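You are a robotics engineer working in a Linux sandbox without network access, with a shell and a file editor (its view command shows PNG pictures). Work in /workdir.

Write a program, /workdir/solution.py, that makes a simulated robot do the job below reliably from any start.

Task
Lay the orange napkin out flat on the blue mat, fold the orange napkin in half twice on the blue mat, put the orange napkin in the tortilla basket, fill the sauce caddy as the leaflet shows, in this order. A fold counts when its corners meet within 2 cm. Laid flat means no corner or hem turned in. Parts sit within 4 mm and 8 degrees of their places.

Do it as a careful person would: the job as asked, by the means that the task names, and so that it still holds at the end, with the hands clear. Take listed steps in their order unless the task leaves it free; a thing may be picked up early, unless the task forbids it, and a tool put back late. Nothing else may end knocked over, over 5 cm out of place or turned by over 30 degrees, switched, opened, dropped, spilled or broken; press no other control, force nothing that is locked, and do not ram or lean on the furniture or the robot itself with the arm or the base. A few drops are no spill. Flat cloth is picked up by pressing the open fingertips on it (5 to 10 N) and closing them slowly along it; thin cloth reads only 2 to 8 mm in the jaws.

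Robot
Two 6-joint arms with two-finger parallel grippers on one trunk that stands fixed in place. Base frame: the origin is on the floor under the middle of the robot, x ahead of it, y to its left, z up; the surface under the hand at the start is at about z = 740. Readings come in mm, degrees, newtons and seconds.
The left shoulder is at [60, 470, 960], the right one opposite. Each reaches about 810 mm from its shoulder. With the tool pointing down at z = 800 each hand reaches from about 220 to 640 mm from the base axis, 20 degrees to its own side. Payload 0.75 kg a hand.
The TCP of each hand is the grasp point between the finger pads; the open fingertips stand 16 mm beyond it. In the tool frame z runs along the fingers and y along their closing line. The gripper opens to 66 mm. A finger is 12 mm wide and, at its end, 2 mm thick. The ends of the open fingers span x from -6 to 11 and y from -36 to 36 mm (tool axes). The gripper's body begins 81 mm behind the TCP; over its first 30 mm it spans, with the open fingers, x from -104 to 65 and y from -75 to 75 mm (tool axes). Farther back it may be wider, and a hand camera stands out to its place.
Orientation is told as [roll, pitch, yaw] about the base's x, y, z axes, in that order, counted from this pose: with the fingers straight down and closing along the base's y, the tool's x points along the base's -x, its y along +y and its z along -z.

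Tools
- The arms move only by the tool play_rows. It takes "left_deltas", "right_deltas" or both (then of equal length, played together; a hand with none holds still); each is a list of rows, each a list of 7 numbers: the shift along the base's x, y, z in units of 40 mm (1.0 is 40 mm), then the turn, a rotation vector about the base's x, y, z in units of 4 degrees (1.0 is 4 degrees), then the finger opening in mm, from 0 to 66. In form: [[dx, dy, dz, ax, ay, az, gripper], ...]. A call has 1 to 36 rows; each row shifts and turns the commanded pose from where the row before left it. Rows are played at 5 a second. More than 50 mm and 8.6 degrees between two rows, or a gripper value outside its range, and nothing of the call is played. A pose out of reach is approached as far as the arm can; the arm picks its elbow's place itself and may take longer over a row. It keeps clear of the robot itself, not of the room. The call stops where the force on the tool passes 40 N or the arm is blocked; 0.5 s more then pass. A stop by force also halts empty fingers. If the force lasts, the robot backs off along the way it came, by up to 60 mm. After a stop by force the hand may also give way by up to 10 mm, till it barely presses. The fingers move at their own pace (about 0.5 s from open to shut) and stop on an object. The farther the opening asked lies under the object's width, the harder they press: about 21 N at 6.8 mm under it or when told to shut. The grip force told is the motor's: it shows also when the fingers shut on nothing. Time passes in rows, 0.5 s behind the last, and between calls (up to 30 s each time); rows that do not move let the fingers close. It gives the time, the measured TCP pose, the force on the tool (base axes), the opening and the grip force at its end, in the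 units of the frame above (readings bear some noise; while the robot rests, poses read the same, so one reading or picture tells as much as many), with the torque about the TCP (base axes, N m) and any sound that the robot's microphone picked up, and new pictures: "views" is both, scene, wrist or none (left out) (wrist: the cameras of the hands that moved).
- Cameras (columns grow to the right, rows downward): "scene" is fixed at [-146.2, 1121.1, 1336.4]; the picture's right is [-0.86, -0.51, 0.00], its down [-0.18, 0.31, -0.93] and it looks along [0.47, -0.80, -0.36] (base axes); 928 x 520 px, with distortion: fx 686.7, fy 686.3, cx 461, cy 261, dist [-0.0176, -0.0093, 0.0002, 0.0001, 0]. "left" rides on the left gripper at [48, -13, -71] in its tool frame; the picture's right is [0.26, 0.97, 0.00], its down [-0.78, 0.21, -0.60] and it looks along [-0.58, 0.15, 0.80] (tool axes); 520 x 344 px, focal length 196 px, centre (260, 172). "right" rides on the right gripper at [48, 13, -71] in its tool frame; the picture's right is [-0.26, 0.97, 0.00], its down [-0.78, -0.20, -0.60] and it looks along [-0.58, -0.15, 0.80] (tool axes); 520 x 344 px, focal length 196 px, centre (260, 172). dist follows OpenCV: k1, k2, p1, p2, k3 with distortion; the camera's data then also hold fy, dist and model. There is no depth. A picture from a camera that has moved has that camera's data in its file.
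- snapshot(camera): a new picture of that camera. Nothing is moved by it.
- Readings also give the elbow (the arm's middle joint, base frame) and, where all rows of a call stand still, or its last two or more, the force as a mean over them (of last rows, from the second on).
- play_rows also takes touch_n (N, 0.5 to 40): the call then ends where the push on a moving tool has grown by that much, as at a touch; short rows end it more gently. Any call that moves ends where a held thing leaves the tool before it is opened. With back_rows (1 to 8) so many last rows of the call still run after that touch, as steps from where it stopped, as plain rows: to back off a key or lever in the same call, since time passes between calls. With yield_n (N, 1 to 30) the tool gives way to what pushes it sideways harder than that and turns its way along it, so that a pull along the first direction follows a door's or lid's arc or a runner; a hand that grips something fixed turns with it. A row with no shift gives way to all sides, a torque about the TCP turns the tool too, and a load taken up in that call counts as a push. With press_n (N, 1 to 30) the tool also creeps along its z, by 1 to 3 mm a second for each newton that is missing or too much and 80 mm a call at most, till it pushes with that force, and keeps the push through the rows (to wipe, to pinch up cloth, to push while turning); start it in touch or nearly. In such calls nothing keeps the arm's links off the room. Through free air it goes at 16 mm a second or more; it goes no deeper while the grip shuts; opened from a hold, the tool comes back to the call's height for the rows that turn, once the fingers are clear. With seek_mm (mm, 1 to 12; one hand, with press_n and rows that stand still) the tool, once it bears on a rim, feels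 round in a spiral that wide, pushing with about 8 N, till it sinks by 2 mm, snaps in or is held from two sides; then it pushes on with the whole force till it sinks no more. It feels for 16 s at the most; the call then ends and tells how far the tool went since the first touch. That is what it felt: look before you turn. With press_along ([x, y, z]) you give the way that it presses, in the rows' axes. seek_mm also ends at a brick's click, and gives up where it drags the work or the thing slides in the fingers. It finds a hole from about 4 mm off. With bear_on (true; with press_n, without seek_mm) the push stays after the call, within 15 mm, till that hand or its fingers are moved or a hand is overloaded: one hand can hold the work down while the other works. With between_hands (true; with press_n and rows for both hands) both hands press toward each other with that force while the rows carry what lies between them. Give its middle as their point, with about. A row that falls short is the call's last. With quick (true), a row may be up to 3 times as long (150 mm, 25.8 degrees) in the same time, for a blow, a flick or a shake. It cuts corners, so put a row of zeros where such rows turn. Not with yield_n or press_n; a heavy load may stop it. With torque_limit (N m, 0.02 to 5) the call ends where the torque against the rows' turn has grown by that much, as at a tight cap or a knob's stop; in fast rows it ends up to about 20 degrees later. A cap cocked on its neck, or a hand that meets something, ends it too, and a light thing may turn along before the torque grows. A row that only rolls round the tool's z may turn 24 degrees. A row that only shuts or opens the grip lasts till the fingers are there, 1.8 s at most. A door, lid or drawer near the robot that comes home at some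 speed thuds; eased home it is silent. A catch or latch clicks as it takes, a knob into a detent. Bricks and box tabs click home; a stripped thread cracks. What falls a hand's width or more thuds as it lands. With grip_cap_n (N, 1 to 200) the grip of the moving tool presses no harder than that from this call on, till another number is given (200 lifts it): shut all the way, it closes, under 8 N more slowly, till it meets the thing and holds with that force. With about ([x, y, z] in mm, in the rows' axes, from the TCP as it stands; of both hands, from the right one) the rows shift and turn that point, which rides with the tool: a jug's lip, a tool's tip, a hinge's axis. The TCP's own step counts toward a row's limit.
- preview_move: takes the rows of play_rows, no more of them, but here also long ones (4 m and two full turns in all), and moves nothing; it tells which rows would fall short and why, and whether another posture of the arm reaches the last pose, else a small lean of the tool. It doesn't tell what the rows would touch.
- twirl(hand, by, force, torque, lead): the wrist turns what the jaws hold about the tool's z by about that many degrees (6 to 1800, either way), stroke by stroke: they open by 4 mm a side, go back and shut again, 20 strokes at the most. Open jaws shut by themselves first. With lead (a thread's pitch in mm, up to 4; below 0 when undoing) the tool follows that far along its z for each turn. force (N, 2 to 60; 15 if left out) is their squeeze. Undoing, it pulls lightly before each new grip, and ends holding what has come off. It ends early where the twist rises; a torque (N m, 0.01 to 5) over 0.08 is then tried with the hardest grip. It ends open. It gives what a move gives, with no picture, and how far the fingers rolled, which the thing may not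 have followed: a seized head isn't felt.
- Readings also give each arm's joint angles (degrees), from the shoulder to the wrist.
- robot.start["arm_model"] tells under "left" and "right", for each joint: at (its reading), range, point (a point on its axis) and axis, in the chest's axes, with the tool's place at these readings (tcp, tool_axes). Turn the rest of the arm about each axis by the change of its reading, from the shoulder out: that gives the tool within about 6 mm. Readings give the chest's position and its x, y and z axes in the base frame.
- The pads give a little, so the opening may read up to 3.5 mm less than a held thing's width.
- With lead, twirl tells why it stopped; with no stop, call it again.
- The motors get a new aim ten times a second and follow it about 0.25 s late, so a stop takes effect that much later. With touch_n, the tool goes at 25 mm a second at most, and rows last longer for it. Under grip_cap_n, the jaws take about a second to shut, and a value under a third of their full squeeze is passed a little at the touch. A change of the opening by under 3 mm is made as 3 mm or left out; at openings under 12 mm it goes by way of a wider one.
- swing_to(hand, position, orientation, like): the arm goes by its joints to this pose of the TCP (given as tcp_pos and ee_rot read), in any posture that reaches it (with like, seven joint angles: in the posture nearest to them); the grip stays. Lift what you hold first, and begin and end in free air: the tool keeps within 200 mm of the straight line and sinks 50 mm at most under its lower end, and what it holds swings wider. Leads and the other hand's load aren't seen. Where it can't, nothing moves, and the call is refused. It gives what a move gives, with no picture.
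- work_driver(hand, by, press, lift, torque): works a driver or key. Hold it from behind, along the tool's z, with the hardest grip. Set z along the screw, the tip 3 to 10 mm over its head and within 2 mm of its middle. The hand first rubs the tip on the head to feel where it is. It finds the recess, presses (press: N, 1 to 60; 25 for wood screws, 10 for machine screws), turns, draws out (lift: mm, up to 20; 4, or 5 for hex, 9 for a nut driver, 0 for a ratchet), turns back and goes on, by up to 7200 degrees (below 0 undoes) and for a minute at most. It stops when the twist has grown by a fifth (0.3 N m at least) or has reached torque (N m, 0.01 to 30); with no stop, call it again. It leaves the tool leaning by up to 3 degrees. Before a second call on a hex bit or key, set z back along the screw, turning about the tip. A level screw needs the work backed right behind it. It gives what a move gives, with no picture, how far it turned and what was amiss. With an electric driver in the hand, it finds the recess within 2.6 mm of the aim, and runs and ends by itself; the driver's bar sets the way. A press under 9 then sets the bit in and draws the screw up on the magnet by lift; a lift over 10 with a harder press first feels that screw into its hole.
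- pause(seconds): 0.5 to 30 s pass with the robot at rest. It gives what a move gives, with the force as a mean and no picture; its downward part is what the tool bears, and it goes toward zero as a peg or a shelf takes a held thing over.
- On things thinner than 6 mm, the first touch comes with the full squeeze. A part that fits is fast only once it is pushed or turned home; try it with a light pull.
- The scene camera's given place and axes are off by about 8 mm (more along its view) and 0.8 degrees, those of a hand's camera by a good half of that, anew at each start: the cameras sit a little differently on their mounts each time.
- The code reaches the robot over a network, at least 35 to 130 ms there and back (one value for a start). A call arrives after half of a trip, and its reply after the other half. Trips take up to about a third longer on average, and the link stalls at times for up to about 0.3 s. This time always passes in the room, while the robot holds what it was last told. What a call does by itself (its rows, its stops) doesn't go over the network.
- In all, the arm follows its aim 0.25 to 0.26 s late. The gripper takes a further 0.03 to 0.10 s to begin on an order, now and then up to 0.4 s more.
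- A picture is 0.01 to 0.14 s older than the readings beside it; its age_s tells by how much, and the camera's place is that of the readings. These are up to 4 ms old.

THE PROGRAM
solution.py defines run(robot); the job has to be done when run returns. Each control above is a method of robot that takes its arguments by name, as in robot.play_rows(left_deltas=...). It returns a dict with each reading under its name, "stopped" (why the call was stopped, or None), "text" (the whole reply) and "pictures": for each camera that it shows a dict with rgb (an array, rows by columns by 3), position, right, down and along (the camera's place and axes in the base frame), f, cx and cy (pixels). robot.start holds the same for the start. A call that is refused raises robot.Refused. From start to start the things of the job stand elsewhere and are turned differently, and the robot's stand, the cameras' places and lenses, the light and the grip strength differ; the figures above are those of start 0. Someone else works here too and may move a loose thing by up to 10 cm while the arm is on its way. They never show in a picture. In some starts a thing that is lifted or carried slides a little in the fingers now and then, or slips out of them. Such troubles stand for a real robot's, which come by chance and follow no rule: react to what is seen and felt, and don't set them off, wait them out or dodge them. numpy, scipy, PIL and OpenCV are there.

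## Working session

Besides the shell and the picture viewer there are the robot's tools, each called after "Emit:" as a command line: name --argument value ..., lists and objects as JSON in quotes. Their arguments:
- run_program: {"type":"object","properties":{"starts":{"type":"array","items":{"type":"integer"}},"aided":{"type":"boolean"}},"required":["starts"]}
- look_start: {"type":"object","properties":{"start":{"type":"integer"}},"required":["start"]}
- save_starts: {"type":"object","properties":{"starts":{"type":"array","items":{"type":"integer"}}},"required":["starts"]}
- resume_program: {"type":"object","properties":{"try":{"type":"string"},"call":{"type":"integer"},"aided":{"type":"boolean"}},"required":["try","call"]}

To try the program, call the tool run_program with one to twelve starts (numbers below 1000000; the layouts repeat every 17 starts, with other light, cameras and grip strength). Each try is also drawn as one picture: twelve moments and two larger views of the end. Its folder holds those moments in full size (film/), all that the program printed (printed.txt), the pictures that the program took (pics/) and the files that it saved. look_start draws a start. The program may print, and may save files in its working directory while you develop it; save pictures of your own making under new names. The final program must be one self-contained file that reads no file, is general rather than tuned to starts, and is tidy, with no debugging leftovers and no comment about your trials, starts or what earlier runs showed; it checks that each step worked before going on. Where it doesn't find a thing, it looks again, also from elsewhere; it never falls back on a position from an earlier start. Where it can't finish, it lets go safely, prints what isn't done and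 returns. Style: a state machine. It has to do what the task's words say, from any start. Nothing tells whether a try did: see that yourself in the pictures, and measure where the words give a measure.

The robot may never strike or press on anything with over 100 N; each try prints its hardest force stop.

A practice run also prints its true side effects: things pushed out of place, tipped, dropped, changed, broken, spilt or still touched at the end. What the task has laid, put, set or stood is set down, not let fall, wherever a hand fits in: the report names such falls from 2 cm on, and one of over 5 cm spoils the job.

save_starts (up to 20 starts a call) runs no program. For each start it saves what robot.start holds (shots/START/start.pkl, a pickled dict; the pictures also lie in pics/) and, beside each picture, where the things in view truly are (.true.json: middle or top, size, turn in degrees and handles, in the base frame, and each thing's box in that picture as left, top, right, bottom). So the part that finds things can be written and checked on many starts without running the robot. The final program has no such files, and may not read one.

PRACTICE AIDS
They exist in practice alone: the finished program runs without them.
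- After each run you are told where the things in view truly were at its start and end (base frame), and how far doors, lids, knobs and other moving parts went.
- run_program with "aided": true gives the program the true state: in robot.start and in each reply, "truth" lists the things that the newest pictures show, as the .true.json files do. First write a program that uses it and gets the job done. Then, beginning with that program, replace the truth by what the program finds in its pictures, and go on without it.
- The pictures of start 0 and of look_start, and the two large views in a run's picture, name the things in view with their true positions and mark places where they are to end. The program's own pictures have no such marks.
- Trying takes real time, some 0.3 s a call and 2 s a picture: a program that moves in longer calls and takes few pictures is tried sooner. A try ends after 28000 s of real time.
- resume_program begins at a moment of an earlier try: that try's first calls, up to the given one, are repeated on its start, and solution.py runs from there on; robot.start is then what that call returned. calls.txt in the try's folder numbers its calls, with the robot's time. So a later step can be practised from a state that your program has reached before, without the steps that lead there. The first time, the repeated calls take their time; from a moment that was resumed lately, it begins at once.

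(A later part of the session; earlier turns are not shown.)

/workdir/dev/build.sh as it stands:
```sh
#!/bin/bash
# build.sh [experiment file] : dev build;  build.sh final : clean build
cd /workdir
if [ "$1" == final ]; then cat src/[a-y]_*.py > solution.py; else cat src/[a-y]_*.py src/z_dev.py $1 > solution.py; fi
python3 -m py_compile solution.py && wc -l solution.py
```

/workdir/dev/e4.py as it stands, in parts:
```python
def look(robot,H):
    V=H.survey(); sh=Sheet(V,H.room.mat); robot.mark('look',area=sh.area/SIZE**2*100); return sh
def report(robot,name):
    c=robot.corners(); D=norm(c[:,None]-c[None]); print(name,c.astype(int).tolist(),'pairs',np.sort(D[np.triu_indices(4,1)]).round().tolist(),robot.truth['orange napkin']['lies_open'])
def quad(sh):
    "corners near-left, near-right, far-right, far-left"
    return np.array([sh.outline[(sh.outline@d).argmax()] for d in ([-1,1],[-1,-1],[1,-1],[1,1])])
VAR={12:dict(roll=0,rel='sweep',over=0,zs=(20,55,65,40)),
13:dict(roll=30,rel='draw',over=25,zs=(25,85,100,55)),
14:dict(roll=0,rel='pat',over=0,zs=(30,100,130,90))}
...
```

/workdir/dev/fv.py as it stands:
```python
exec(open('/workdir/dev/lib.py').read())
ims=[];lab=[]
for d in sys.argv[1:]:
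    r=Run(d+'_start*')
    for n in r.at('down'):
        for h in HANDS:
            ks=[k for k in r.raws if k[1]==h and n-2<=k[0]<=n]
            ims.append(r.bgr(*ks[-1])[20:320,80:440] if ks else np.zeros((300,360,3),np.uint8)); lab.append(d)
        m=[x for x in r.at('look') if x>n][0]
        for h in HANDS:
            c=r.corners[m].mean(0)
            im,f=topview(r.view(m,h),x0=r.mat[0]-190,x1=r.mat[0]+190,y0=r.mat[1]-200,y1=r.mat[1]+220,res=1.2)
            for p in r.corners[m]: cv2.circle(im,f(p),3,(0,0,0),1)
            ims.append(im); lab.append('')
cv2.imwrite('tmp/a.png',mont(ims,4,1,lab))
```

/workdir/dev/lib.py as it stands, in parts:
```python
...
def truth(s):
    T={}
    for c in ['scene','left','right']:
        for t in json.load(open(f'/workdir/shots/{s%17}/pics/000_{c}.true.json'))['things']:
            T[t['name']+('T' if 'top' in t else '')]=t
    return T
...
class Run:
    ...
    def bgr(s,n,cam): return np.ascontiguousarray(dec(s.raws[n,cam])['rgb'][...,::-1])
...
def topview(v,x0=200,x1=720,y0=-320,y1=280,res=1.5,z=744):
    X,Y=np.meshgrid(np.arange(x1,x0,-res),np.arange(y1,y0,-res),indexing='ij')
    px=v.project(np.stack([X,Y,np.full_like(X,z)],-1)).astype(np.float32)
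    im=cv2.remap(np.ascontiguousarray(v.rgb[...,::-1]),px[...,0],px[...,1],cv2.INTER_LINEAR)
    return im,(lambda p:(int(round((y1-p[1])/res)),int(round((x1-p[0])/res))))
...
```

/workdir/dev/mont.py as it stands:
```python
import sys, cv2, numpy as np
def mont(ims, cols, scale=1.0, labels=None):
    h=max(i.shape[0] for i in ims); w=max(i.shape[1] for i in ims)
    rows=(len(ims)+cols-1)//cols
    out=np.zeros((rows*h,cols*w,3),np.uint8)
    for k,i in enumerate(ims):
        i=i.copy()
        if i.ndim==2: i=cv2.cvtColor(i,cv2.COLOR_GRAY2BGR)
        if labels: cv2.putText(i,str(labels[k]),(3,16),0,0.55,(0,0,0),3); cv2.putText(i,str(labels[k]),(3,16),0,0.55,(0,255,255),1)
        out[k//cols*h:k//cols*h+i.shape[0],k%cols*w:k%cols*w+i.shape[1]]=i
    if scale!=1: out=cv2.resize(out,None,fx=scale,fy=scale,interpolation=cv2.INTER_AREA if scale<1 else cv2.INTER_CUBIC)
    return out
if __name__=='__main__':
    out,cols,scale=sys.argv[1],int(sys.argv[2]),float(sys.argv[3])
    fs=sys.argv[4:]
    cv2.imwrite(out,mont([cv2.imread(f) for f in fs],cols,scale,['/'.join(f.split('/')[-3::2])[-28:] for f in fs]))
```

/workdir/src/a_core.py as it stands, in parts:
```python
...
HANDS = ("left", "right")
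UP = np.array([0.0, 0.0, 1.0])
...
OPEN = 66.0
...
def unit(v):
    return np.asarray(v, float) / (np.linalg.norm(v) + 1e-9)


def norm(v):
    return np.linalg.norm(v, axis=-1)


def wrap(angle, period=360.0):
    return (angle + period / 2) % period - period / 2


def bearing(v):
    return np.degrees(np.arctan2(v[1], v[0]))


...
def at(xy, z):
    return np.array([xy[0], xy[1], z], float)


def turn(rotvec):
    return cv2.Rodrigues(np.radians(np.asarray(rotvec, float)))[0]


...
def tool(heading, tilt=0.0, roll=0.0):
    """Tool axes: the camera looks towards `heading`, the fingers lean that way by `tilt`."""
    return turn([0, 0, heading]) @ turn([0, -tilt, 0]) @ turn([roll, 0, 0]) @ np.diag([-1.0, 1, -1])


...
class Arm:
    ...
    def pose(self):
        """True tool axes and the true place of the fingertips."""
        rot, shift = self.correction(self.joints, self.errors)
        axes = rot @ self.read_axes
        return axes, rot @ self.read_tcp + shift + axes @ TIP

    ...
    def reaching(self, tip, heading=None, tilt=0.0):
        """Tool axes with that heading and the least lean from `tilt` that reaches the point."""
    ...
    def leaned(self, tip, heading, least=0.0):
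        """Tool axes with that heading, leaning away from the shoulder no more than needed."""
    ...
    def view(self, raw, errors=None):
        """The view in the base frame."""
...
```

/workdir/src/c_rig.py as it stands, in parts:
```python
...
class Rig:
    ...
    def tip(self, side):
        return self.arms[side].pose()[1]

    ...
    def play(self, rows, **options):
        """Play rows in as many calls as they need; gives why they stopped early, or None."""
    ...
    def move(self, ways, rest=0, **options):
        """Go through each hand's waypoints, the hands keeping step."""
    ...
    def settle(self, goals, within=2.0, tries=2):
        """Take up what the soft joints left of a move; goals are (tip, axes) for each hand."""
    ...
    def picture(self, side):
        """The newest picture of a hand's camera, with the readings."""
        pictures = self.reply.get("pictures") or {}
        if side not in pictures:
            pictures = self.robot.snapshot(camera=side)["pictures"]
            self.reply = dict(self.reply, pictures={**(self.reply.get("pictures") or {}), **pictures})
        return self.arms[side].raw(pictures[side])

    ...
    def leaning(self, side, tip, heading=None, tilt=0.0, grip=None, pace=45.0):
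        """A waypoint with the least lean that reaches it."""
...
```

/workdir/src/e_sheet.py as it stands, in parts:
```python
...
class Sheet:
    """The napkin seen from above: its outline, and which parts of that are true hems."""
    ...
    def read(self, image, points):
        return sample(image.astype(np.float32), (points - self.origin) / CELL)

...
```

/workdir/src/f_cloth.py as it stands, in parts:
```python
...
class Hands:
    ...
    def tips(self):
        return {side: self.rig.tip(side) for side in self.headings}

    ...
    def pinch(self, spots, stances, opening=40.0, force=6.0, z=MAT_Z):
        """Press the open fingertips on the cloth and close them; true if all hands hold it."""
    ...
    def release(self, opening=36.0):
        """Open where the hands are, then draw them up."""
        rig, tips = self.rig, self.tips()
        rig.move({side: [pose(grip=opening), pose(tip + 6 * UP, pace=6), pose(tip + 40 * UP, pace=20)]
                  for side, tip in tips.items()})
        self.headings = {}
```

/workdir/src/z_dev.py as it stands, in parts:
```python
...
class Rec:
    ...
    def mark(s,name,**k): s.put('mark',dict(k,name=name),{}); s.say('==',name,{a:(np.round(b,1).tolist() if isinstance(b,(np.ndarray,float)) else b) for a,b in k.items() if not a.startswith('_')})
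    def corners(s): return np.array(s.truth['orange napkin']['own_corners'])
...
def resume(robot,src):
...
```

Emit:
resume_program --try "005_start8" --call 39 --aided true

```text
start 8: the program ran to its end; ended at 148 s after 23 calls; force stops 0; side effects: none; picture: runs/012_start8/film.png
truly, at the start (base frame, mm): orange napkin middle [626.0, 364.0, 756.0], its own corners [[557.0, 454.0, 742.0], [585.0, 319.0, 742.0], [622.0, 336.0, 773.0], [665.0, 454.0, 741.0]], 30% lying open; blue mat top [435.0, -25.0, 742.0], turned -90.0 degrees; tortilla basket top [368.0, 312.0, 745.0], turned -91.0 degrees; sauce caddy middle [560.0, -482.0, 770.0], turned -28.0 degrees; red sauce bottle middle [383.0, -451.0, 801.0], turned -119.0 degrees; green sauce bottle middle [457.0, -310.0, 801.0], turned 29.0 degrees; yellow sauce bottle middle [313.0, -526.0, 801.0], turned 104.0 degrees; salt shaker middle [339.0, -305.0, 774.0], turned -1.0 degrees; pepper shaker middle [377.0, -372.0, 774.0], turned -42.0 degrees; chili shaker middle [278.0, -416.0, 774.0], turned 71.0 degrees; tortilla basket middle [368.0, 312.0, 757.0], turned -91.0 degrees
truly, at the end (base frame, mm): orange napkin middle [350.0, 84.0, 747.0], its own corners [[272.0, 157.0, 743.0], [291.0, 139.0, 743.0], [306.0, 164.0, 755.0], [282.0, 165.0, 744.0]], 28% lying open; blue mat top [435.0, -25.0, 742.0], turned -90.0 degrees; tortilla basket top [368.0, 312.0, 745.0], turned -91.0 degrees; sauce caddy middle [560.0, -482.0, 770.0], turned -28.0 degrees; red sauce bottle middle [383.0, -451.0, 801.0], turned -119.0 degrees; green sauce bottle middle [457.0, -310.0, 801.0], turned 29.0 degrees; yellow sauce bottle middle [313.0, -526.0, 801.0], turned 104.0 degrees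; salt shaker middle [339.0, -305.0, 774.0], turned -1.0 degrees; pepper shaker middle [377.0, -372.0, 774.0], turned -42.0 degrees; chili shaker middle [278.0, -416.0, 774.0], turned 71.0 degrees; tortilla basket middle [368.0, 312.0, 757.0], turned -91.0 degrees
{'roll': 0, 'rel': 'sweep', 'over': 0, 'zs': (20, 55, 65, 40)}
held True
pinched [[574, 134, 754], [291, 140, 743], [295, -152, 751], [565, -152, 743]] pairs [270.0, 283.0, 286.0, 292.0, 400.0, 400.0] 0.96
w [0.9, 1.6]
down [[298, 139, 760], [291, 140, 743], [294, -152, 750], [303, -144, 751]] pairs [12.0, 18.0, 283.0, 284.0, 291.0, 292.0] 0.48
end1 [[265, 140, 743], [291, 140, 743], [291, -154, 747], [271, -144, 756]] pairs [24.0, 26.0, 284.0, 285.0, 294.0, 295.0] 0.51
held True
pinched2 [[266, 140, 743], [291, 140, 743], [297, -156, 744], [275, -147, 755]] pairs [25.0, 26.0, 287.0, 288.0, 296.0, 298.0] 0.5
w 4.1
down2 [[271, 154, 743], [291, 139, 743], [329, 98, 746], [325, 95, 773]] pairs [25.0, 27.0, 56.0, 63.0, 81.0, 85.0] 0.26
end2 [[272, 157, 743], [291, 139, 743], [306, 164, 755], [282, 165, 744]] pairs [13.0, 26.0, 26.0, 28.0, 32.0, 37.0] 0.28
```

Emit:
resume_program --try "005_start8" --call 39 --aided true

```text
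start 8: the program ran to its end; ended at 149 s after 23 calls; force stops 0; side effects: none; picture: runs/013_start8/film.png
truly, at the start (base frame, mm): orange napkin middle [626.0, 364.0, 756.0], its own corners [[557.0, 454.0, 742.0], [585.0, 319.0, 742.0], [622.0, 336.0, 773.0], [665.0, 454.0, 741.0]], 30% lying open; blue mat top [435.0, -25.0, 742.0], turned -90.0 degrees; tortilla basket top [368.0, 312.0, 745.0], turned -91.0 degrees; sauce caddy middle [560.0, -482.0, 770.0], turned -28.0 degrees; red sauce bottle middle [383.0, -451.0, 801.0], turned -119.0 degrees; green sauce bottle middle [457.0, -310.0, 801.0], turned 29.0 degrees; yellow sauce bottle middle [313.0, -526.0, 801.0], turned 104.0 degrees; salt shaker middle [339.0, -305.0, 774.0], turned -1.0 degrees; pepper shaker middle [377.0, -372.0, 774.0], turned -42.0 degrees; chili shaker middle [278.0, -416.0, 774.0], turned 71.0 degrees; tortilla basket middle [368.0, 312.0, 757.0], turned -91.0 degrees
truly, at the end (base frame, mm): orange napkin middle [362.0, 85.0, 747.0], its own corners [[295.0, 135.0, 744.0], [291.0, 138.0, 743.0], [310.0, 91.0, 757.0], [306.0, 112.0, 774.0]], 22% lying open; blue mat top [435.0, -25.0, 742.0], turned -90.0 degrees; tortilla basket top [368.0, 312.0, 745.0], turned -91.0 degrees; sauce caddy middle [560.0, -482.0, 770.0], turned -28.0 degrees; red sauce bottle middle [383.0, -451.0, 801.0], turned -119.0 degrees; green sauce bottle middle [457.0, -310.0, 801.0], turned 29.0 degrees; yellow sauce bottle middle [313.0, -526.0, 801.0], turned 104.0 degrees; salt shaker middle [339.0, -305.0, 774.0], turned -1.0 degrees; pepper shaker middle [377.0, -372.0, 774.0], turned -42.0 degrees; chili shaker middle [278.0, -416.0, 774.0], turned 71.0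 degrees; tortilla basket middle [368.0, 312.0, 757.0], turned -91.0 degrees
{'roll': 30, 'rel': 'draw', 'over': 25, 'zs': (25, 85, 100, 55)}
held True
pinched [[573, 134, 752], [291, 140, 743], [293, -151, 751], [563, -152, 744]] pairs [270.0, 282.0, 286.0, 291.0, 399.0, 400.0] 0.96
w [1.1, 1.6]
down [[300, 140, 761], [291, 140, 743], [292, -150, 751], [310, -145, 754]] pairs [19.0, 20.0, 285.0, 286.0, 290.0, 290.0] 0.49
end1 [[296, 140, 745], [291, 140, 743], [289, -153, 748], [305, -147, 757]] pairs [5.0, 19.0, 287.0, 288.0, 293.0, 293.0] 0.49
held True
pinched2 [[296, 135, 744], [291, 139, 743], [301, -157, 746], [314, -152, 766]] pairs [6.0, 24.0, 288.0, 292.0, 293.0, 296.0] 0.49
w 2.2
down2 [[295, 135, 744], [291, 138, 743], [306, 90, 759], [302, 113, 775]] pairs [5.0, 28.0, 39.0, 42.0, 49.0, 53.0] 0.22
end2 [[295, 135, 744], [291, 138, 743], [310, 91, 757], [306, 112, 774]] pairs [5.0, 27.0, 39.0, 43.0, 48.0, 53.0] 0.22
```

Emit:
resume_program --try "005_start8" --call 39 --aided true

```text
start 8: the program ran to its end; ended at 151 s after 22 calls; force stops 0; side effects: none; picture: runs/014_start8/film.png
truly, at the start (base frame, mm): orange napkin middle [626.0, 364.0, 756.0], its own corners [[557.0, 454.0, 742.0], [585.0, 319.0, 742.0], [622.0, 336.0, 773.0], [665.0, 454.0, 741.0]], 30% lying open; blue mat top [435.0, -25.0, 742.0], turned -90.0 degrees; tortilla basket top [368.0, 312.0, 745.0], turned -91.0 degrees; sauce caddy middle [560.0, -482.0, 770.0], turned -28.0 degrees; red sauce bottle middle [383.0, -451.0, 801.0], turned -119.0 degrees; green sauce bottle middle [457.0, -310.0, 801.0], turned 29.0 degrees; yellow sauce bottle middle [313.0, -526.0, 801.0], turned 104.0 degrees; salt shaker middle [339.0, -305.0,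 774.0], turned -1.0 degrees; pepper shaker middle [377.0, -372.0, 774.0], turned -42.0 degrees; chili shaker middle [278.0, -416.0, 774.0], turned 71.0 degrees; tortilla basket middle [368.0, 312.0, 757.0], turned -91.0 degrees
truly, at the end (base frame, mm): orange napkin middle [347.0, 54.0, 748.0], its own corners [[282.0, 141.0, 744.0], [289.0, 139.0, 743.0], [254.0, -15.0, 743.0], [314.0, 139.0, 744.0]], 30% lying open; blue mat top [435.0, -25.0, 742.0], turned -90.0 degrees; tortilla basket top [368.0, 312.0, 745.0], turned -91.0 degrees; sauce caddy middle [560.0, -482.0, 770.0], turned -28.0 degrees; red sauce bottle middle [383.0, -451.0, 801.0], turned -119.0 degrees; green sauce bottle middle [457.0, -310.0, 801.0], turned 29.0 degrees; yellow sauce bottle middle [313.0, -526.0, 801.0], turned 104.0 degrees; salt shaker middle [339.0, -305.0, 774.0], turned -1.0 degrees; pepper shaker middle [377.0, -372.0, 774.0], turned -42.0 degrees; chili shaker middle [278.0, -416.0, 774.0], turned 71.0 degrees; tortilla basket middle [368.0, 312.0, 757.0], turned -91.0 degrees
{'roll': 0, 'rel': 'pat', 'over': 0, 'zs': (30, 100, 130, 90)}
held True
pinched [[574, 134, 754], [289, 138, 743], [294, -152, 751], [564, -151, 743]] pairs [270.0, 285.0, 285.0, 290.0, 399.0, 400.0] 0.96
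w [0.9, 1.6]
down [[299, 140, 760], [289, 138, 743], [292, -153, 750], [303, -145, 749]] pairs [14.0, 20.0, 283.0, 285.0, 291.0, 293.0] 0.47
end1 [[283, 141, 743], [289, 138, 743], [291, -154, 749], [289, -146, 758]] pairs [7.0, 12.0, 284.0, 287.0, 292.0, 295.0] 0.49
held True
pinched2 [[283, 139, 743], [289, 138, 743], [295, -156, 748], [298, -152, 761]] pairs [6.0, 14.0, 291.0, 292.0, 294.0, 295.0] 0.47
w 1.4
down2 [[281, 139, 744], [289, 139, 743], [254, -18, 743], [313, 136, 745]] pairs [8.0, 24.0, 32.0, 159.0, 161.0, 165.0] 0.29
end2 [[282, 141, 744], [289, 139, 743], [254, -15, 743], [314, 139, 744]] pairs [7.0, 25.0, 32.0, 158.0, 158.0, 165.0] 0.3
```

```bash
cd /workdir; python3 dev/fv.py 012 013 014
```

```text
(no output)
```

View /workdir/tmp/a.png

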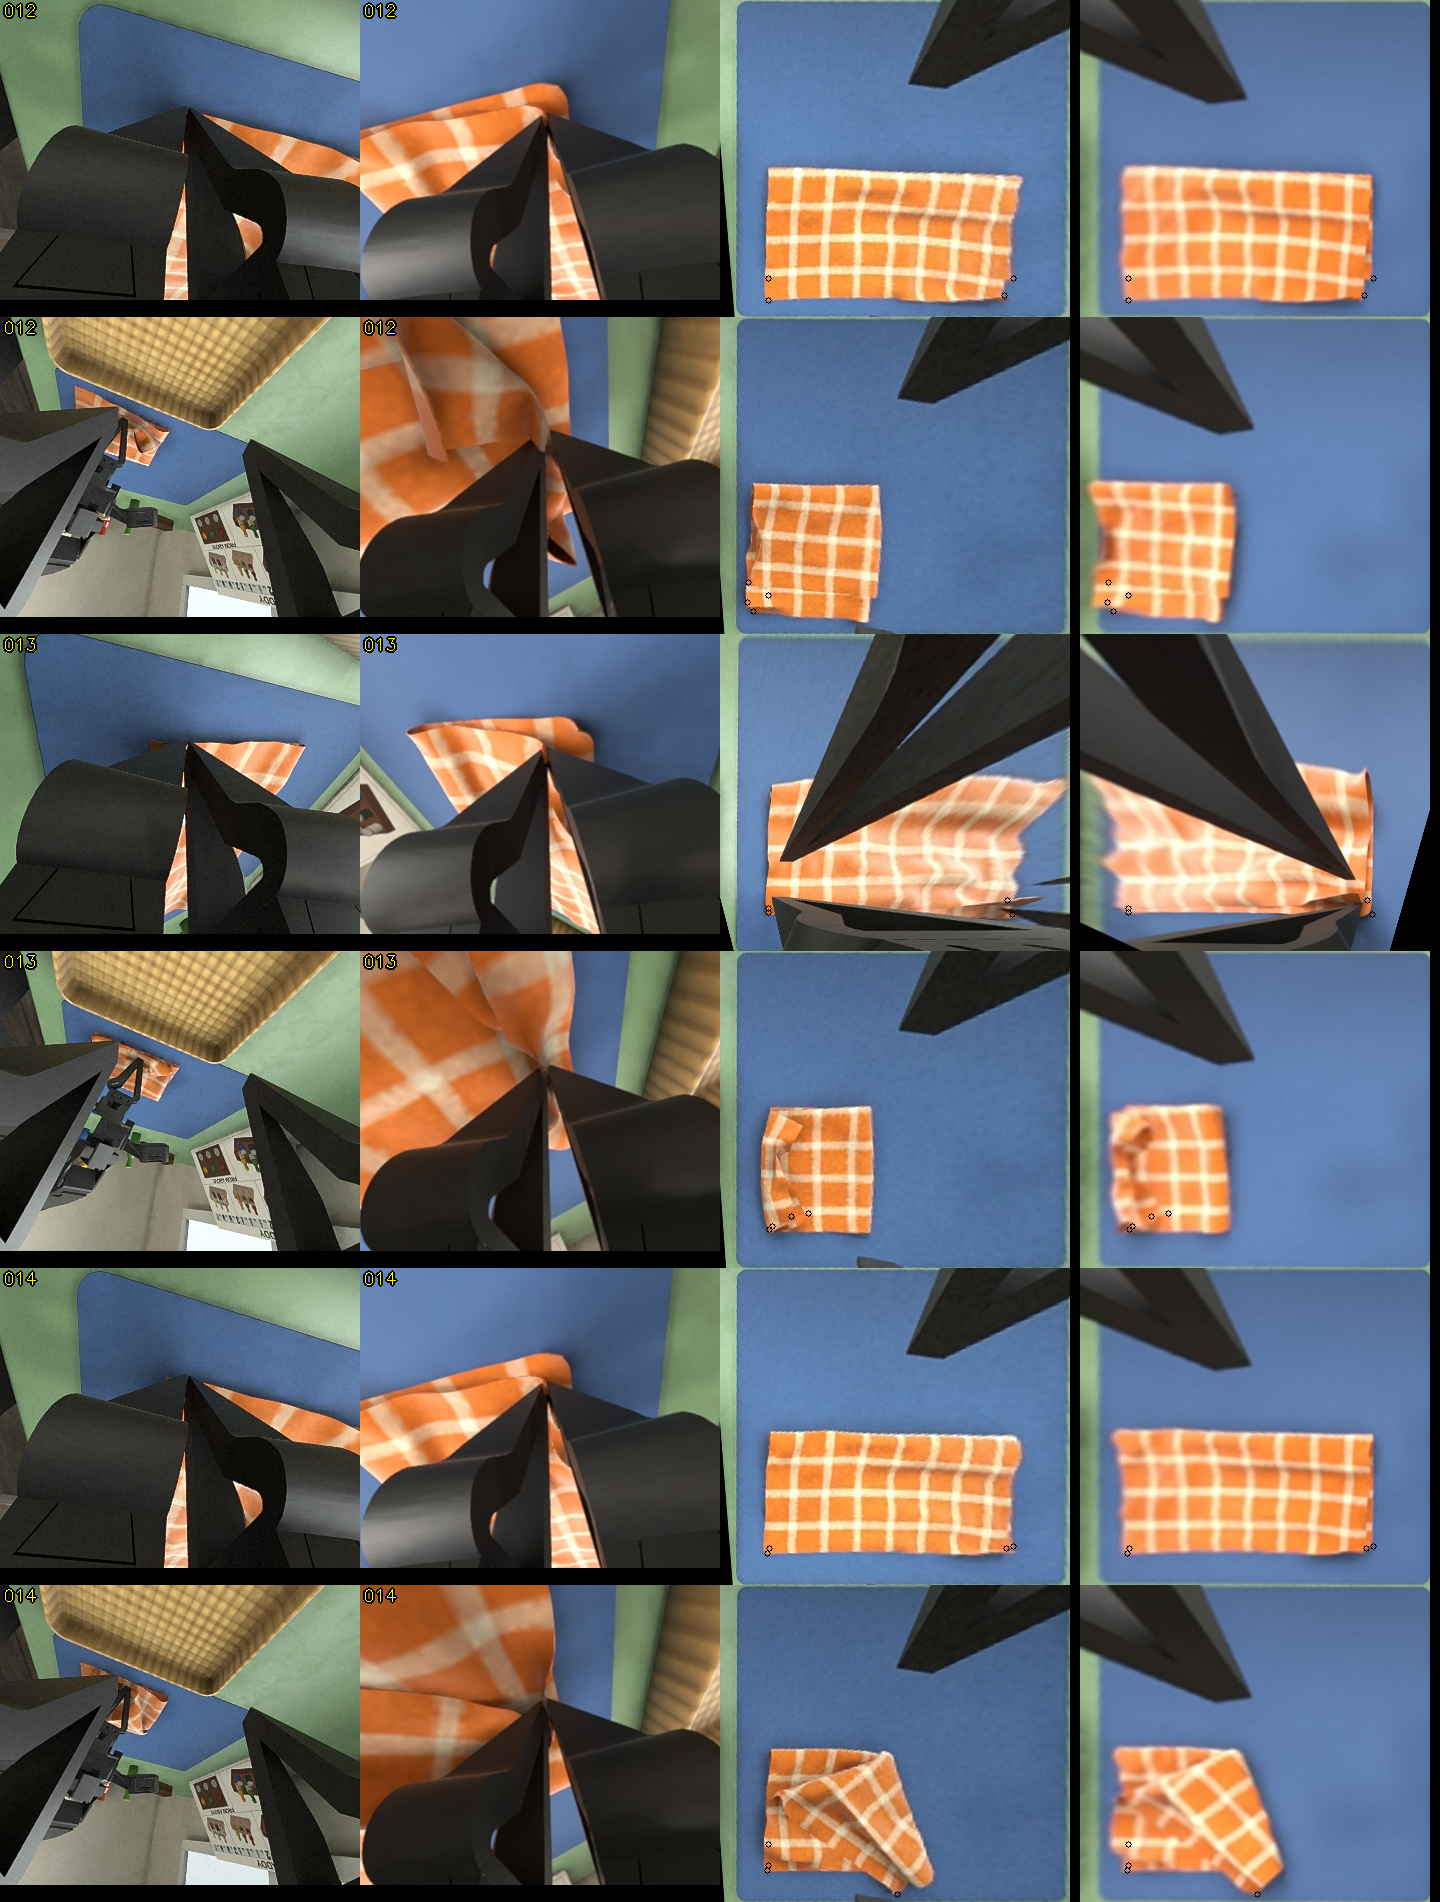

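```bash
cd /workdir; python3 - <<'EOF'
s=open('dev/e4.py').read()
head=s[:s.index('VAR=')]
open('dev/e5.py','w').write(head+'''VAR={15:dict(roll=20,z1=751,press=1,w=44,d=14,f=6,u=.5,z2=754,pick='spine'),
16:dict(roll=0,z1=751,press=3,w=32,d=9,f=9,u=.5,z2=758,pick='corner'),
17:dict(roll=20,z1=749,press=0,w=40,d=11,f=7,u=.33,z2=751,pick='spine2')}
def letgo(robot,H,out,z,far,w=30):
    rig=H.rig; T=H.tips(); out=at(out,0)
    rig.move({s:[pose(at(t,z),grip=w,pace=6),pose(),pose(at(t,z)+far*out,pace=12),pose(at(t,790)+(far+10)*out,pace=25)] for s,t in T.items()})
    H.headings={}
def run(robot):
    robot,rig,room,H=resume(robot,'005_start8'); P=VAR[robot.run]; print(P)
    sh=Sheet([rig.view(s) for s in HANDS],room.mat); robot.mark('look'); Q=quad(sh)
    way=-1
    src=dict(zip(HANDS,Q[[3,2]])); dst=dict(zip(HANDS,Q[[0,1]]))
    spots={};st={}
    for s,a in rig.arms.items():
        h=-90*a.sign; xy=src[s]+np.array([way*9,-a.sign*10]); spots[s]=(xy,h); st[s]=(0,h,a.reaching(at(xy,742),h,0))
    H.pinch(spots,st,32); T=H.tips()
    goal={s:dst[s]+(T[s][:2]-src[s])*[-1,1]+[3,0] for s in HANDS}
    over=norm(goal['left']-goal['right'])-norm(T['left']-T['right'])
    for s,a in rig.arms.items(): goal[s][1]-=a.sign*over/2
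    ways={s:[] for s in HANDS}
    for u,z,pace in((.06,25,20),(.3,85,30),(.55,100,30),(.85,55,30),(1,10,15)):
        for s,a in rig.arms.items():
            p=at(T[s][:2]+(goal[s]-T[s][:2])*u,742+z); ax=a.reaching(p,st[s][1],0)
            ways[s].append(pose(p,turn([0,-P['roll']*u,0])@ax,pace=pace))
    rig.move(ways); rig.settle({s:ways[s][-1][:2] for s in HANDS},tries=1)
    report(robot,'down'); robot.mark('down')
    letgo(robot,H,[-1,0],P['z1'],36); report(robot,'swept')
    G={s:(at(dst[s]+[28,-a.sign*28],746),tool(-90*a.sign)) for s,a in rig.arms.items()}
    rig.move({s:[pose(p+35*UP,ax,0),pose(),pose(p+3*UP,pace=10)] for s,(p,ax) in G.items()})
    if P['press']: rig.play({s:[[0.005,0,0,0,0,0,0]]*4+[[-.075,0,0,0,0,0,0]]*4+[[0]*7] for s in HANDS},press_n=P['press'],press_along=[0,0,-1])
    else: rig.move({s:[pose(p-5*UP,pace=4),pose(p-5*UP-[12,0,0],pace=3)] for s,(p,ax) in G.items()})
    print({s:(rig.tip(s)-G[s][0]).round(1) for s in HANDS}); report(robot,'dragged')
    sh=look(robot,H); report(robot,'end1'); Q=quad(sh)
    a=rig.arms['right']; u=P['u']; src=Q[1]+(Q[2]-Q[1])*u; dst=Q[0]+(Q[3]-Q[0])*u; d=unit(dst-src); h=bearing(d)-90
    spots={'right':(src+P['d']*d,h)}; st={'right':(0,h,a.reaching(at(src,742),h,0))}
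    H.pinch(spots,st,P['w'],P['f']); t=rig.tip('right')[:2]; report(robot,'pinched2')
    goal=dst-d*((t-src)@d+12); W=[]
    for u,z in zip((.06,.3,.55,.85,1),(20,55,65,40,12)):
        p=at(t+(goal-t)*u,742+z); W.append(pose(p,a.leaned(p,h),pace=25))
    rig.move({'right':W}); rig.settle({'right':W[-1][:2]},tries=1); print('w',a.width)
    rig.picture('right'); robot.mark('down'); report(robot,'down2')
    letgo(robot,H,d,P['z2'],50)
    sh=look(robot,H); report(robot,'end2'); Q=quad(sh)
    a=rig.arms['left']; B=np.array(robot.truth['tortilla basket']['centre'][:2])
    if P['pick']=='corner': src=Q[0]; d=unit(Q[2]-Q[0]); spot=src+22*d; w=44; L=195
    else: src=(Q[1]+Q[2])/2; d=unit((Q[0]+Q[3])/2-src); spot=src+(12 if P['pick']=='spine' else 20)*d; w=40 if P['pick']=='spine' else 54; L=140
    h=wrap(bearing(d)-90+45,180)-45 if P['pick']!='corner' else bearing(d)-90
    rig.move({'right':rig.leaning('right',[330,-250,1000],50,10)})
    H.pinch({'left':(spot,h)},{'left':(0,h,tool(h))},w,7); t=rig.tip('left'); print('w',a.width); report(robot,'pinched3')
    end=B+t[:2]-Q.mean(0)
    rig.move({'left':[pose(at(t[:2]+20*d,790),pace=20),pose(at(t[:2]+.5*L*d,800+L),pace=30),pose(at(end+L*.9*d,800+L),pace=35)]}); robot.snapshot(camera='scene'); report(robot,'hung')
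    rig.move({'left':[pose(at(end+L*.9*d,755+L),pace=25),pose(at(end+L*.5*d,750+L*.62),pace=25),pose(at(end+L*.12*d,775),pace=25),pose(at(end,755),pace=12)]}); report(robot,'down3')
    H.release(40); rig.look({'left':pose(at(B+[-70,0],930),tool(0,0),OPEN)}); report(robot,'end3'); robot.snapshot(camera='scene')
''')
EOF
dev/build.sh dev/e5.py
```

```text
953 solution.py
```

Emit:
resume_program --try "005_start8" --call 39 --aided true

```text
start 8: the program ran to its end; ended at 175 s after 28 calls; force stops 0; side effects: none; picture: runs/015_start8/film.png
truly, at the start (base frame, mm): orange napkin middle [626.0, 364.0, 756.0], its own corners [[557.0, 454.0, 742.0], [585.0, 319.0, 742.0], [622.0, 336.0, 773.0], [665.0, 454.0, 741.0]], 30% lying open; blue mat top [435.0, -25.0, 742.0], turned -90.0 degrees; tortilla basket top [368.0, 312.0, 745.0], turned -91.0 degrees; sauce caddy middle [560.0, -482.0, 770.0], turned -28.0 degrees; red sauce bottle middle [383.0, -451.0, 801.0], turned -119.0 degrees; green sauce bottle middle [457.0, -310.0, 801.0], turned 29.0 degrees; yellow sauce bottle middle [313.0, -526.0, 801.0], turned 104.0 degrees; salt shaker middle [339.0, -305.0, 774.0], turned -1.0 degrees; pepper shaker middle [377.0, -372.0, 774.0], turned -42.0 degrees; chili shaker middle [278.0, -416.0, 774.0], turned 71.0 degrees; tortilla basket middle [368.0, 312.0, 757.0], turned -91.0 degrees
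truly, at the end (base frame, mm): orange napkin middle [373.0, 311.0, 751.0], its own corners [[305.0, 389.0, 746.0], [338.0, 355.0, 745.0], [304.0, 367.0, 748.0], [332.0, 391.0, 761.0]], 25% lying open; blue mat top [435.0, -25.0, 742.0], turned -90.0 degrees; tortilla basket top [368.0, 312.0, 745.0], turned -91.0 degrees; sauce caddy middle [560.0, -482.0, 770.0], turned -28.0 degrees; green sauce bottle middle [457.0, -310.0, 801.0], turned 29.0 degrees; yellow sauce bottle middle [313.0, -526.0, 801.0], turned 104.0 degrees; salt shaker middle [339.0, -305.0, 774.0], turned -1.0 degrees; pepper shaker middle [377.0, -372.0, 774.0], turned -42.0 degrees; chili shaker middle [278.0, -416.0, 774.0], turned 71.0 degrees; tortilla basket middle [368.0, 312.0, 757.0], turned -91.0 degrees
{'roll': 20, 'z1': 751, 'press': 1, 'w': 44, 'd': 14, 'f': 6, 'u': 0.5, 'z2': 754, 'pick': 'spine'}
down [[300, 140, 760], [289, 138, 743], [291, -150, 751], [310, -146, 752]] pairs [19.0, 20.0, 285.0, 286.0, 288.0, 290.0] 0.49
swept [[294, 141, 745], [289, 139, 743], [286, -154, 742], [305, -147, 756]] pairs [6.0, 25.0, 287.0, 288.0, 293.0, 295.0] 0.49
{'left': array([-5.8,  6.7, -1.1]), 'right': array([-5.7, -9.5, -1.7])}
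dragged [[292, 138, 746], [289, 138, 743], [284, -154, 749], [305, -147, 756]] pairs [4.0, 23.0, 285.0, 286.0, 292.0, 292.0] 0.49
end1 [[290, 138, 744], [289, 138, 743], [284, -154, 748], [303, -147, 758]] pairs [1.0, 23.0, 286.0, 286.0, 292.0, 292.0] 0.49
pinched2 [[286, 125, 743], [289, 138, 743], [289, -157, 746], [308, -158, 757]] pairs [13.0, 22.0, 282.0, 284.0, 295.0, 297.0] 0.46
w 2.2
down2 [[288, 134, 743], [289, 138, 743], [311, 83, 763], [311, 90, 766]] pairs [4.0, 8.0, 55.0, 58.0, 59.0, 63.0] 0.25
end2 [[288, 134, 744], [289, 138, 743], [296, 137, 746], [310, 149, 746]] pairs [4.0, 8.0, 9.0, 18.0, 24.0, 27.0] 0.26
w 2.5
pinched3 [[288, 132, 743], [289, 138, 743], [294, 114, 745], [310, 144, 744]] pairs [6.0, 19.0, 22.0, 25.0, 25.0, 34.0] 0.25
hung [[306, 372, 795], [334, 363, 770], [308, 383, 822], [333, 375, 791]] pairs [24.0, 27.0, 29.0, 39.0, 41.0, 61.0] 0.08
down3 [[305, 389, 746], [338, 355, 745], [304, 367, 748], [332, 391, 761]] pairs [22.0, 31.0, 36.0, 39.0, 40.0, 47.0] 0.24
end3 [[305, 389, 746], [338, 355, 745], [304, 367, 748], [332, 391, 761]] pairs [22.0, 31.0, 36.0, 39.0, 40.0, 47.0] 0.25
```

Emit:
resume_program --try "005_start8" --call 39 --aided true

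```text
start 8: the program ran to its end; ended at 175 s after 27 calls; force stops 0; side effects: none; picture: runs/016_start8/film.png
truly, at the start (base frame, mm): orange napkin middle [626.0, 364.0, 756.0], its own corners [[557.0, 454.0, 742.0], [585.0, 319.0, 742.0], [622.0, 336.0, 773.0], [665.0, 454.0, 741.0]], 30% lying open; blue mat top [435.0, -25.0, 742.0], turned -90.0 degrees; tortilla basket top [368.0, 312.0, 745.0], turned -91.0 degrees; sauce caddy middle [560.0, -482.0, 770.0], turned -28.0 degrees; red sauce bottle middle [383.0, -451.0, 801.0], turned -119.0 degrees; green sauce bottle middle [457.0, -310.0, 801.0], turned 29.0 degrees; yellow sauce bottle middle [313.0, -526.0, 801.0], turned 104.0 degrees; salt shaker middle [339.0, -305.0, 774.0], turned -1.0 degrees; pepper shaker middle [377.0, -372.0, 774.0], turned -42.0 degrees; chili shaker middle [278.0, -416.0, 774.0], turned 71.0 degrees; tortilla basket middle [368.0, 312.0, 757.0], turned -91.0 degrees
truly, at the end (base frame, mm): orange napkin middle [370.0, 214.0, 767.0], its own corners [[281.0, 158.0, 745.0], [295.0, 114.0, 743.0], [394.0, 199.0, 796.0], [291.0, 353.0, 752.0]], 33% lying open; blue mat top [435.0, -25.0, 742.0], turned -90.0 degrees; tortilla basket top [368.0, 312.0, 745.0], turned -91.0 degrees; sauce caddy middle [560.0, -482.0, 770.0], turned -28.0 degrees; red sauce bottle middle [383.0, -451.0, 801.0], turned -119.0 degrees; green sauce bottle middle [457.0, -310.0, 801.0], turned 29.0 degrees; yellow sauce bottle middle [313.0, -526.0, 801.0], turned 104.0 degrees; salt shaker middle [339.0, -305.0, 774.0], turned -1.0 degrees; pepper shaker middle [377.0, -372.0, 774.0], turned -42.0 degrees; chili shaker middle [278.0, -416.0, 774.0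], turned 71.0 degrees; tortilla basket middle [368.0, 312.0, 757.0], turned -91.0 degrees
{'roll': 0, 'z1': 751, 'press': 3, 'w': 32, 'd': 9, 'f': 9, 'u': 0.5, 'z2': 758, 'pick': 'corner'}
down [[302, 140, 762], [288, 138, 743], [292, -152, 751], [308, -145, 751]] pairs [17.0, 24.0, 284.0, 285.0, 290.0, 292.0] 0.48
swept [[275, 141, 743], [288, 138, 743], [289, -154, 748], [281, -147, 757]] pairs [13.0, 14.0, 285.0, 288.0, 292.0, 295.0] 0.5
{'left': array([ 1. ,  5.3, -1.2]), 'right': array([ 2.8, -6.8, -1.8])}
dragged [[275, 140, 743], [288, 138, 743], [289, -155, 747], [281, -147, 757]] pairs [13.0, 15.0, 285.0, 287.0, 293.0, 295.0] 0.5
end1 [[273, 139, 743], [288, 138, 743], [289, -155, 747], [279, -147, 757]] pairs [15.0, 16.0, 285.0, 286.0, 293.0, 294.0] 0.5
pinched2 [[273, 137, 743], [288, 138, 743], [302, -156, 752], [285, -153, 761]] pairs [15.0, 19.0, 291.0, 292.0, 294.0, 295.0] 0.49
w 2.2
down2 [[280, 162, 743], [288, 138, 743], [312, 93, 755], [304, 130, 771]] pairs [25.0, 33.0, 41.0, 49.0, 52.0, 77.0] 0.27
end2 [[280, 162, 743], [288, 138, 743], [295, 140, 759], [289, 145, 745]] pairs [7.0, 16.0, 18.0, 19.0, 25.0, 31.0] 0.27
w 0.9
pinched3 [[280, 162, 743], [288, 138, 742], [290, 144, 752], [280, 151, 747]] pairs [12.0, 12.0, 13.0, 16.0, 22.0, 25.0] 0.26
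hung [[296, 188, 742], [297, 139, 751], [411, 171, 895], [423, 236, 999]] pairs [50.0, 123.0, 186.0, 192.0, 291.0, 295.0] 0.19
down3 [[281, 159, 746], [295, 115, 743], [391, 204, 800], [308, 368, 784]] pairs [46.0, 131.0, 143.0, 185.0, 214.0, 257.0] 0.33
end3 [[281, 158, 745], [295, 114, 743], [394, 199, 796], [291, 353, 752]] pairs [46.0, 131.0, 141.0, 190.0, 195.0, 239.0] 0.33
```

Emit:
resume_program --try "005_start8" --call 39 --aided true

```text
start 8: the program ran to its end; ended at 176 s after 27 calls; force stops 0; side effects: none; picture: runs/017_start8/film.png
truly, at the start (base frame, mm): orange napkin middle [626.0, 364.0, 756.0], its own corners [[557.0, 454.0, 742.0], [585.0, 319.0, 742.0], [622.0, 336.0, 773.0], [665.0, 454.0, 741.0]], 30% lying open; blue mat top [435.0, -25.0, 742.0], turned -90.0 degrees; tortilla basket top [368.0, 312.0, 745.0], turned -91.0 degrees; sauce caddy middle [560.0, -482.0, 770.0], turned -28.0 degrees; red sauce bottle middle [383.0, -451.0, 801.0], turned -119.0 degrees; green sauce bottle middle [457.0, -310.0, 801.0], turned 29.0 degrees; yellow sauce bottle middle [313.0, -526.0, 801.0], turned 104.0 degrees; salt shaker middle [339.0, -305.0, 774.0], turned -1.0 degrees; pepper shaker middle [377.0, -372.0, 774.0], turned -42.0 degrees; chili shaker middle [278.0, -416.0, 774.0], turned 71.0 degrees; tortilla basket middle [368.0, 312.0, 757.0], turned -91.0 degrees
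truly, at the end (base frame, mm): orange napkin middle [361.0, 70.0, 747.0], its own corners [[291.0, 149.0, 743.0], [287.0, 136.0, 743.0], [299.0, 117.0, 745.0], [321.0, 141.0, 746.0]], 26% lying open; blue mat top [435.0, -25.0, 742.0], turned -90.0 degrees; tortilla basket top [368.0, 312.0, 745.0], turned -91.0 degrees; sauce caddy middle [560.0, -482.0, 770.0], turned -28.0 degrees; green sauce bottle middle [457.0, -310.0, 801.0], turned 29.0 degrees; yellow sauce bottle middle [313.0, -526.0, 801.0], turned 104.0 degrees; salt shaker middle [339.0, -305.0, 774.0], turned -1.0 degrees; pepper shaker middle [377.0, -372.0, 774.0], turned -42.0 degrees; chili shaker middle [278.0, -416.0, 774.0], turned 71.0 degrees; tortilla basket middle [368.0, 312.0, 757.0], turned -91.0 degrees
{'roll': 20, 'z1': 749, 'press': 0, 'w': 40, 'd': 11, 'f': 7, 'u': 0.33, 'z2': 751, 'pick': 'spine2'}
down [[298, 139, 762], [288, 138, 743], [293, -151, 751], [309, -146, 750]] pairs [17.0, 21.0, 285.0, 285.0, 289.0, 290.0] 0.48
swept [[293, 140, 745], [288, 138, 743], [289, -153, 748], [304, -148, 756]] pairs [6.0, 18.0, 287.0, 288.0, 291.0, 293.0] 0.49
{'left': array([-1. , 11.2, -1.6]), 'right': array([ 3.1, -8.4, -0.6])}
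dragged [[298, 142, 746], [288, 138, 743], [291, -153, 751], [322, -127, 754]] pairs [11.0, 41.0, 267.0, 270.0, 291.0, 295.0] 0.49
end1 [[293, 138, 745], [288, 138, 743], [290, -153, 750], [302, -151, 757]] pairs [5.0, 14.0, 289.0, 290.0, 291.0, 291.0] 0.49
pinched2 [[287, 130, 744], [288, 138, 743], [292, -136, 750], [323, -141, 762]] pairs [8.0, 34.0, 266.0, 274.0, 274.0, 282.0] 0.47
w 2.6
down2 [[291, 147, 743], [287, 136, 743], [304, 105, 745], [323, 118, 764]] pairs [12.0, 30.0, 35.0, 44.0, 45.0, 48.0] 0.25
end2 [[291, 149, 743], [287, 136, 743], [299, 117, 745], [321, 141, 746]] pairs [14.0, 23.0, 31.0, 33.0, 33.0, 34.0] 0.26
w 22.4
pinched3 [[291, 149, 743], [287, 136, 743], [299, 117, 745], [321, 141, 746]] pairs [14.0, 23.0, 31.0, 33.0, 33.0, 34.0] 0.26
hung [[291, 149, 743], [287, 136, 743], [299, 117, 745], [321, 141, 746]] pairs [14.0, 23.0, 31.0, 33.0, 33.0, 34.0] 0.26
down3 [[291, 149, 743], [287, 136, 743], [299, 117, 745], [321, 141, 746]] pairs [14.0, 23.0, 31.0, 33.0, 33.0, 34.0] 0.26
end3 [[291, 149, 743], [287, 136, 743], [299, 117, 745], [321, 141, 746]] pairs [14.0, 23.0, 31.0, 33.0, 33.0, 34.0] 0.26
```

```bash
cd /workdir; cat > dev/fv2.py <<'EOF'
exec(open('/workdir/dev/lib.py').read())
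ims=[];lab=[]
for d in sys.argv[1:]:
    r=Run(d+'_start*')
    for m in r.at('look')[1:]:
        im,f=topview(r.view(m,'left'),x0=r.mat[0]-200,x1=r.mat[0]+40,y0=r.mat[1]-160,y1=r.mat[1]+220,res=1.2)
        for p in r.corners[m]: cv2.circle(im,f(p),3,(0,0,0),1)
        ims.append(im); lab.append(d)
    S=[k for k in r.raws if k[1]=='scene' and k[0]>0]
    ims.append(r.bgr(*S[0])[220:420,290:606]); lab.append('')
    k=[k for k in r.raws if k[1]=='left'][-1]; ims.append(r.bgr(*k)[20:220,100:416]); lab.append('')
cv2.imwrite('tmp/a.png',mont(ims,4,1,lab))
EOF
python3 dev/fv2.py 015 016 017
```

```text
(no output)
```

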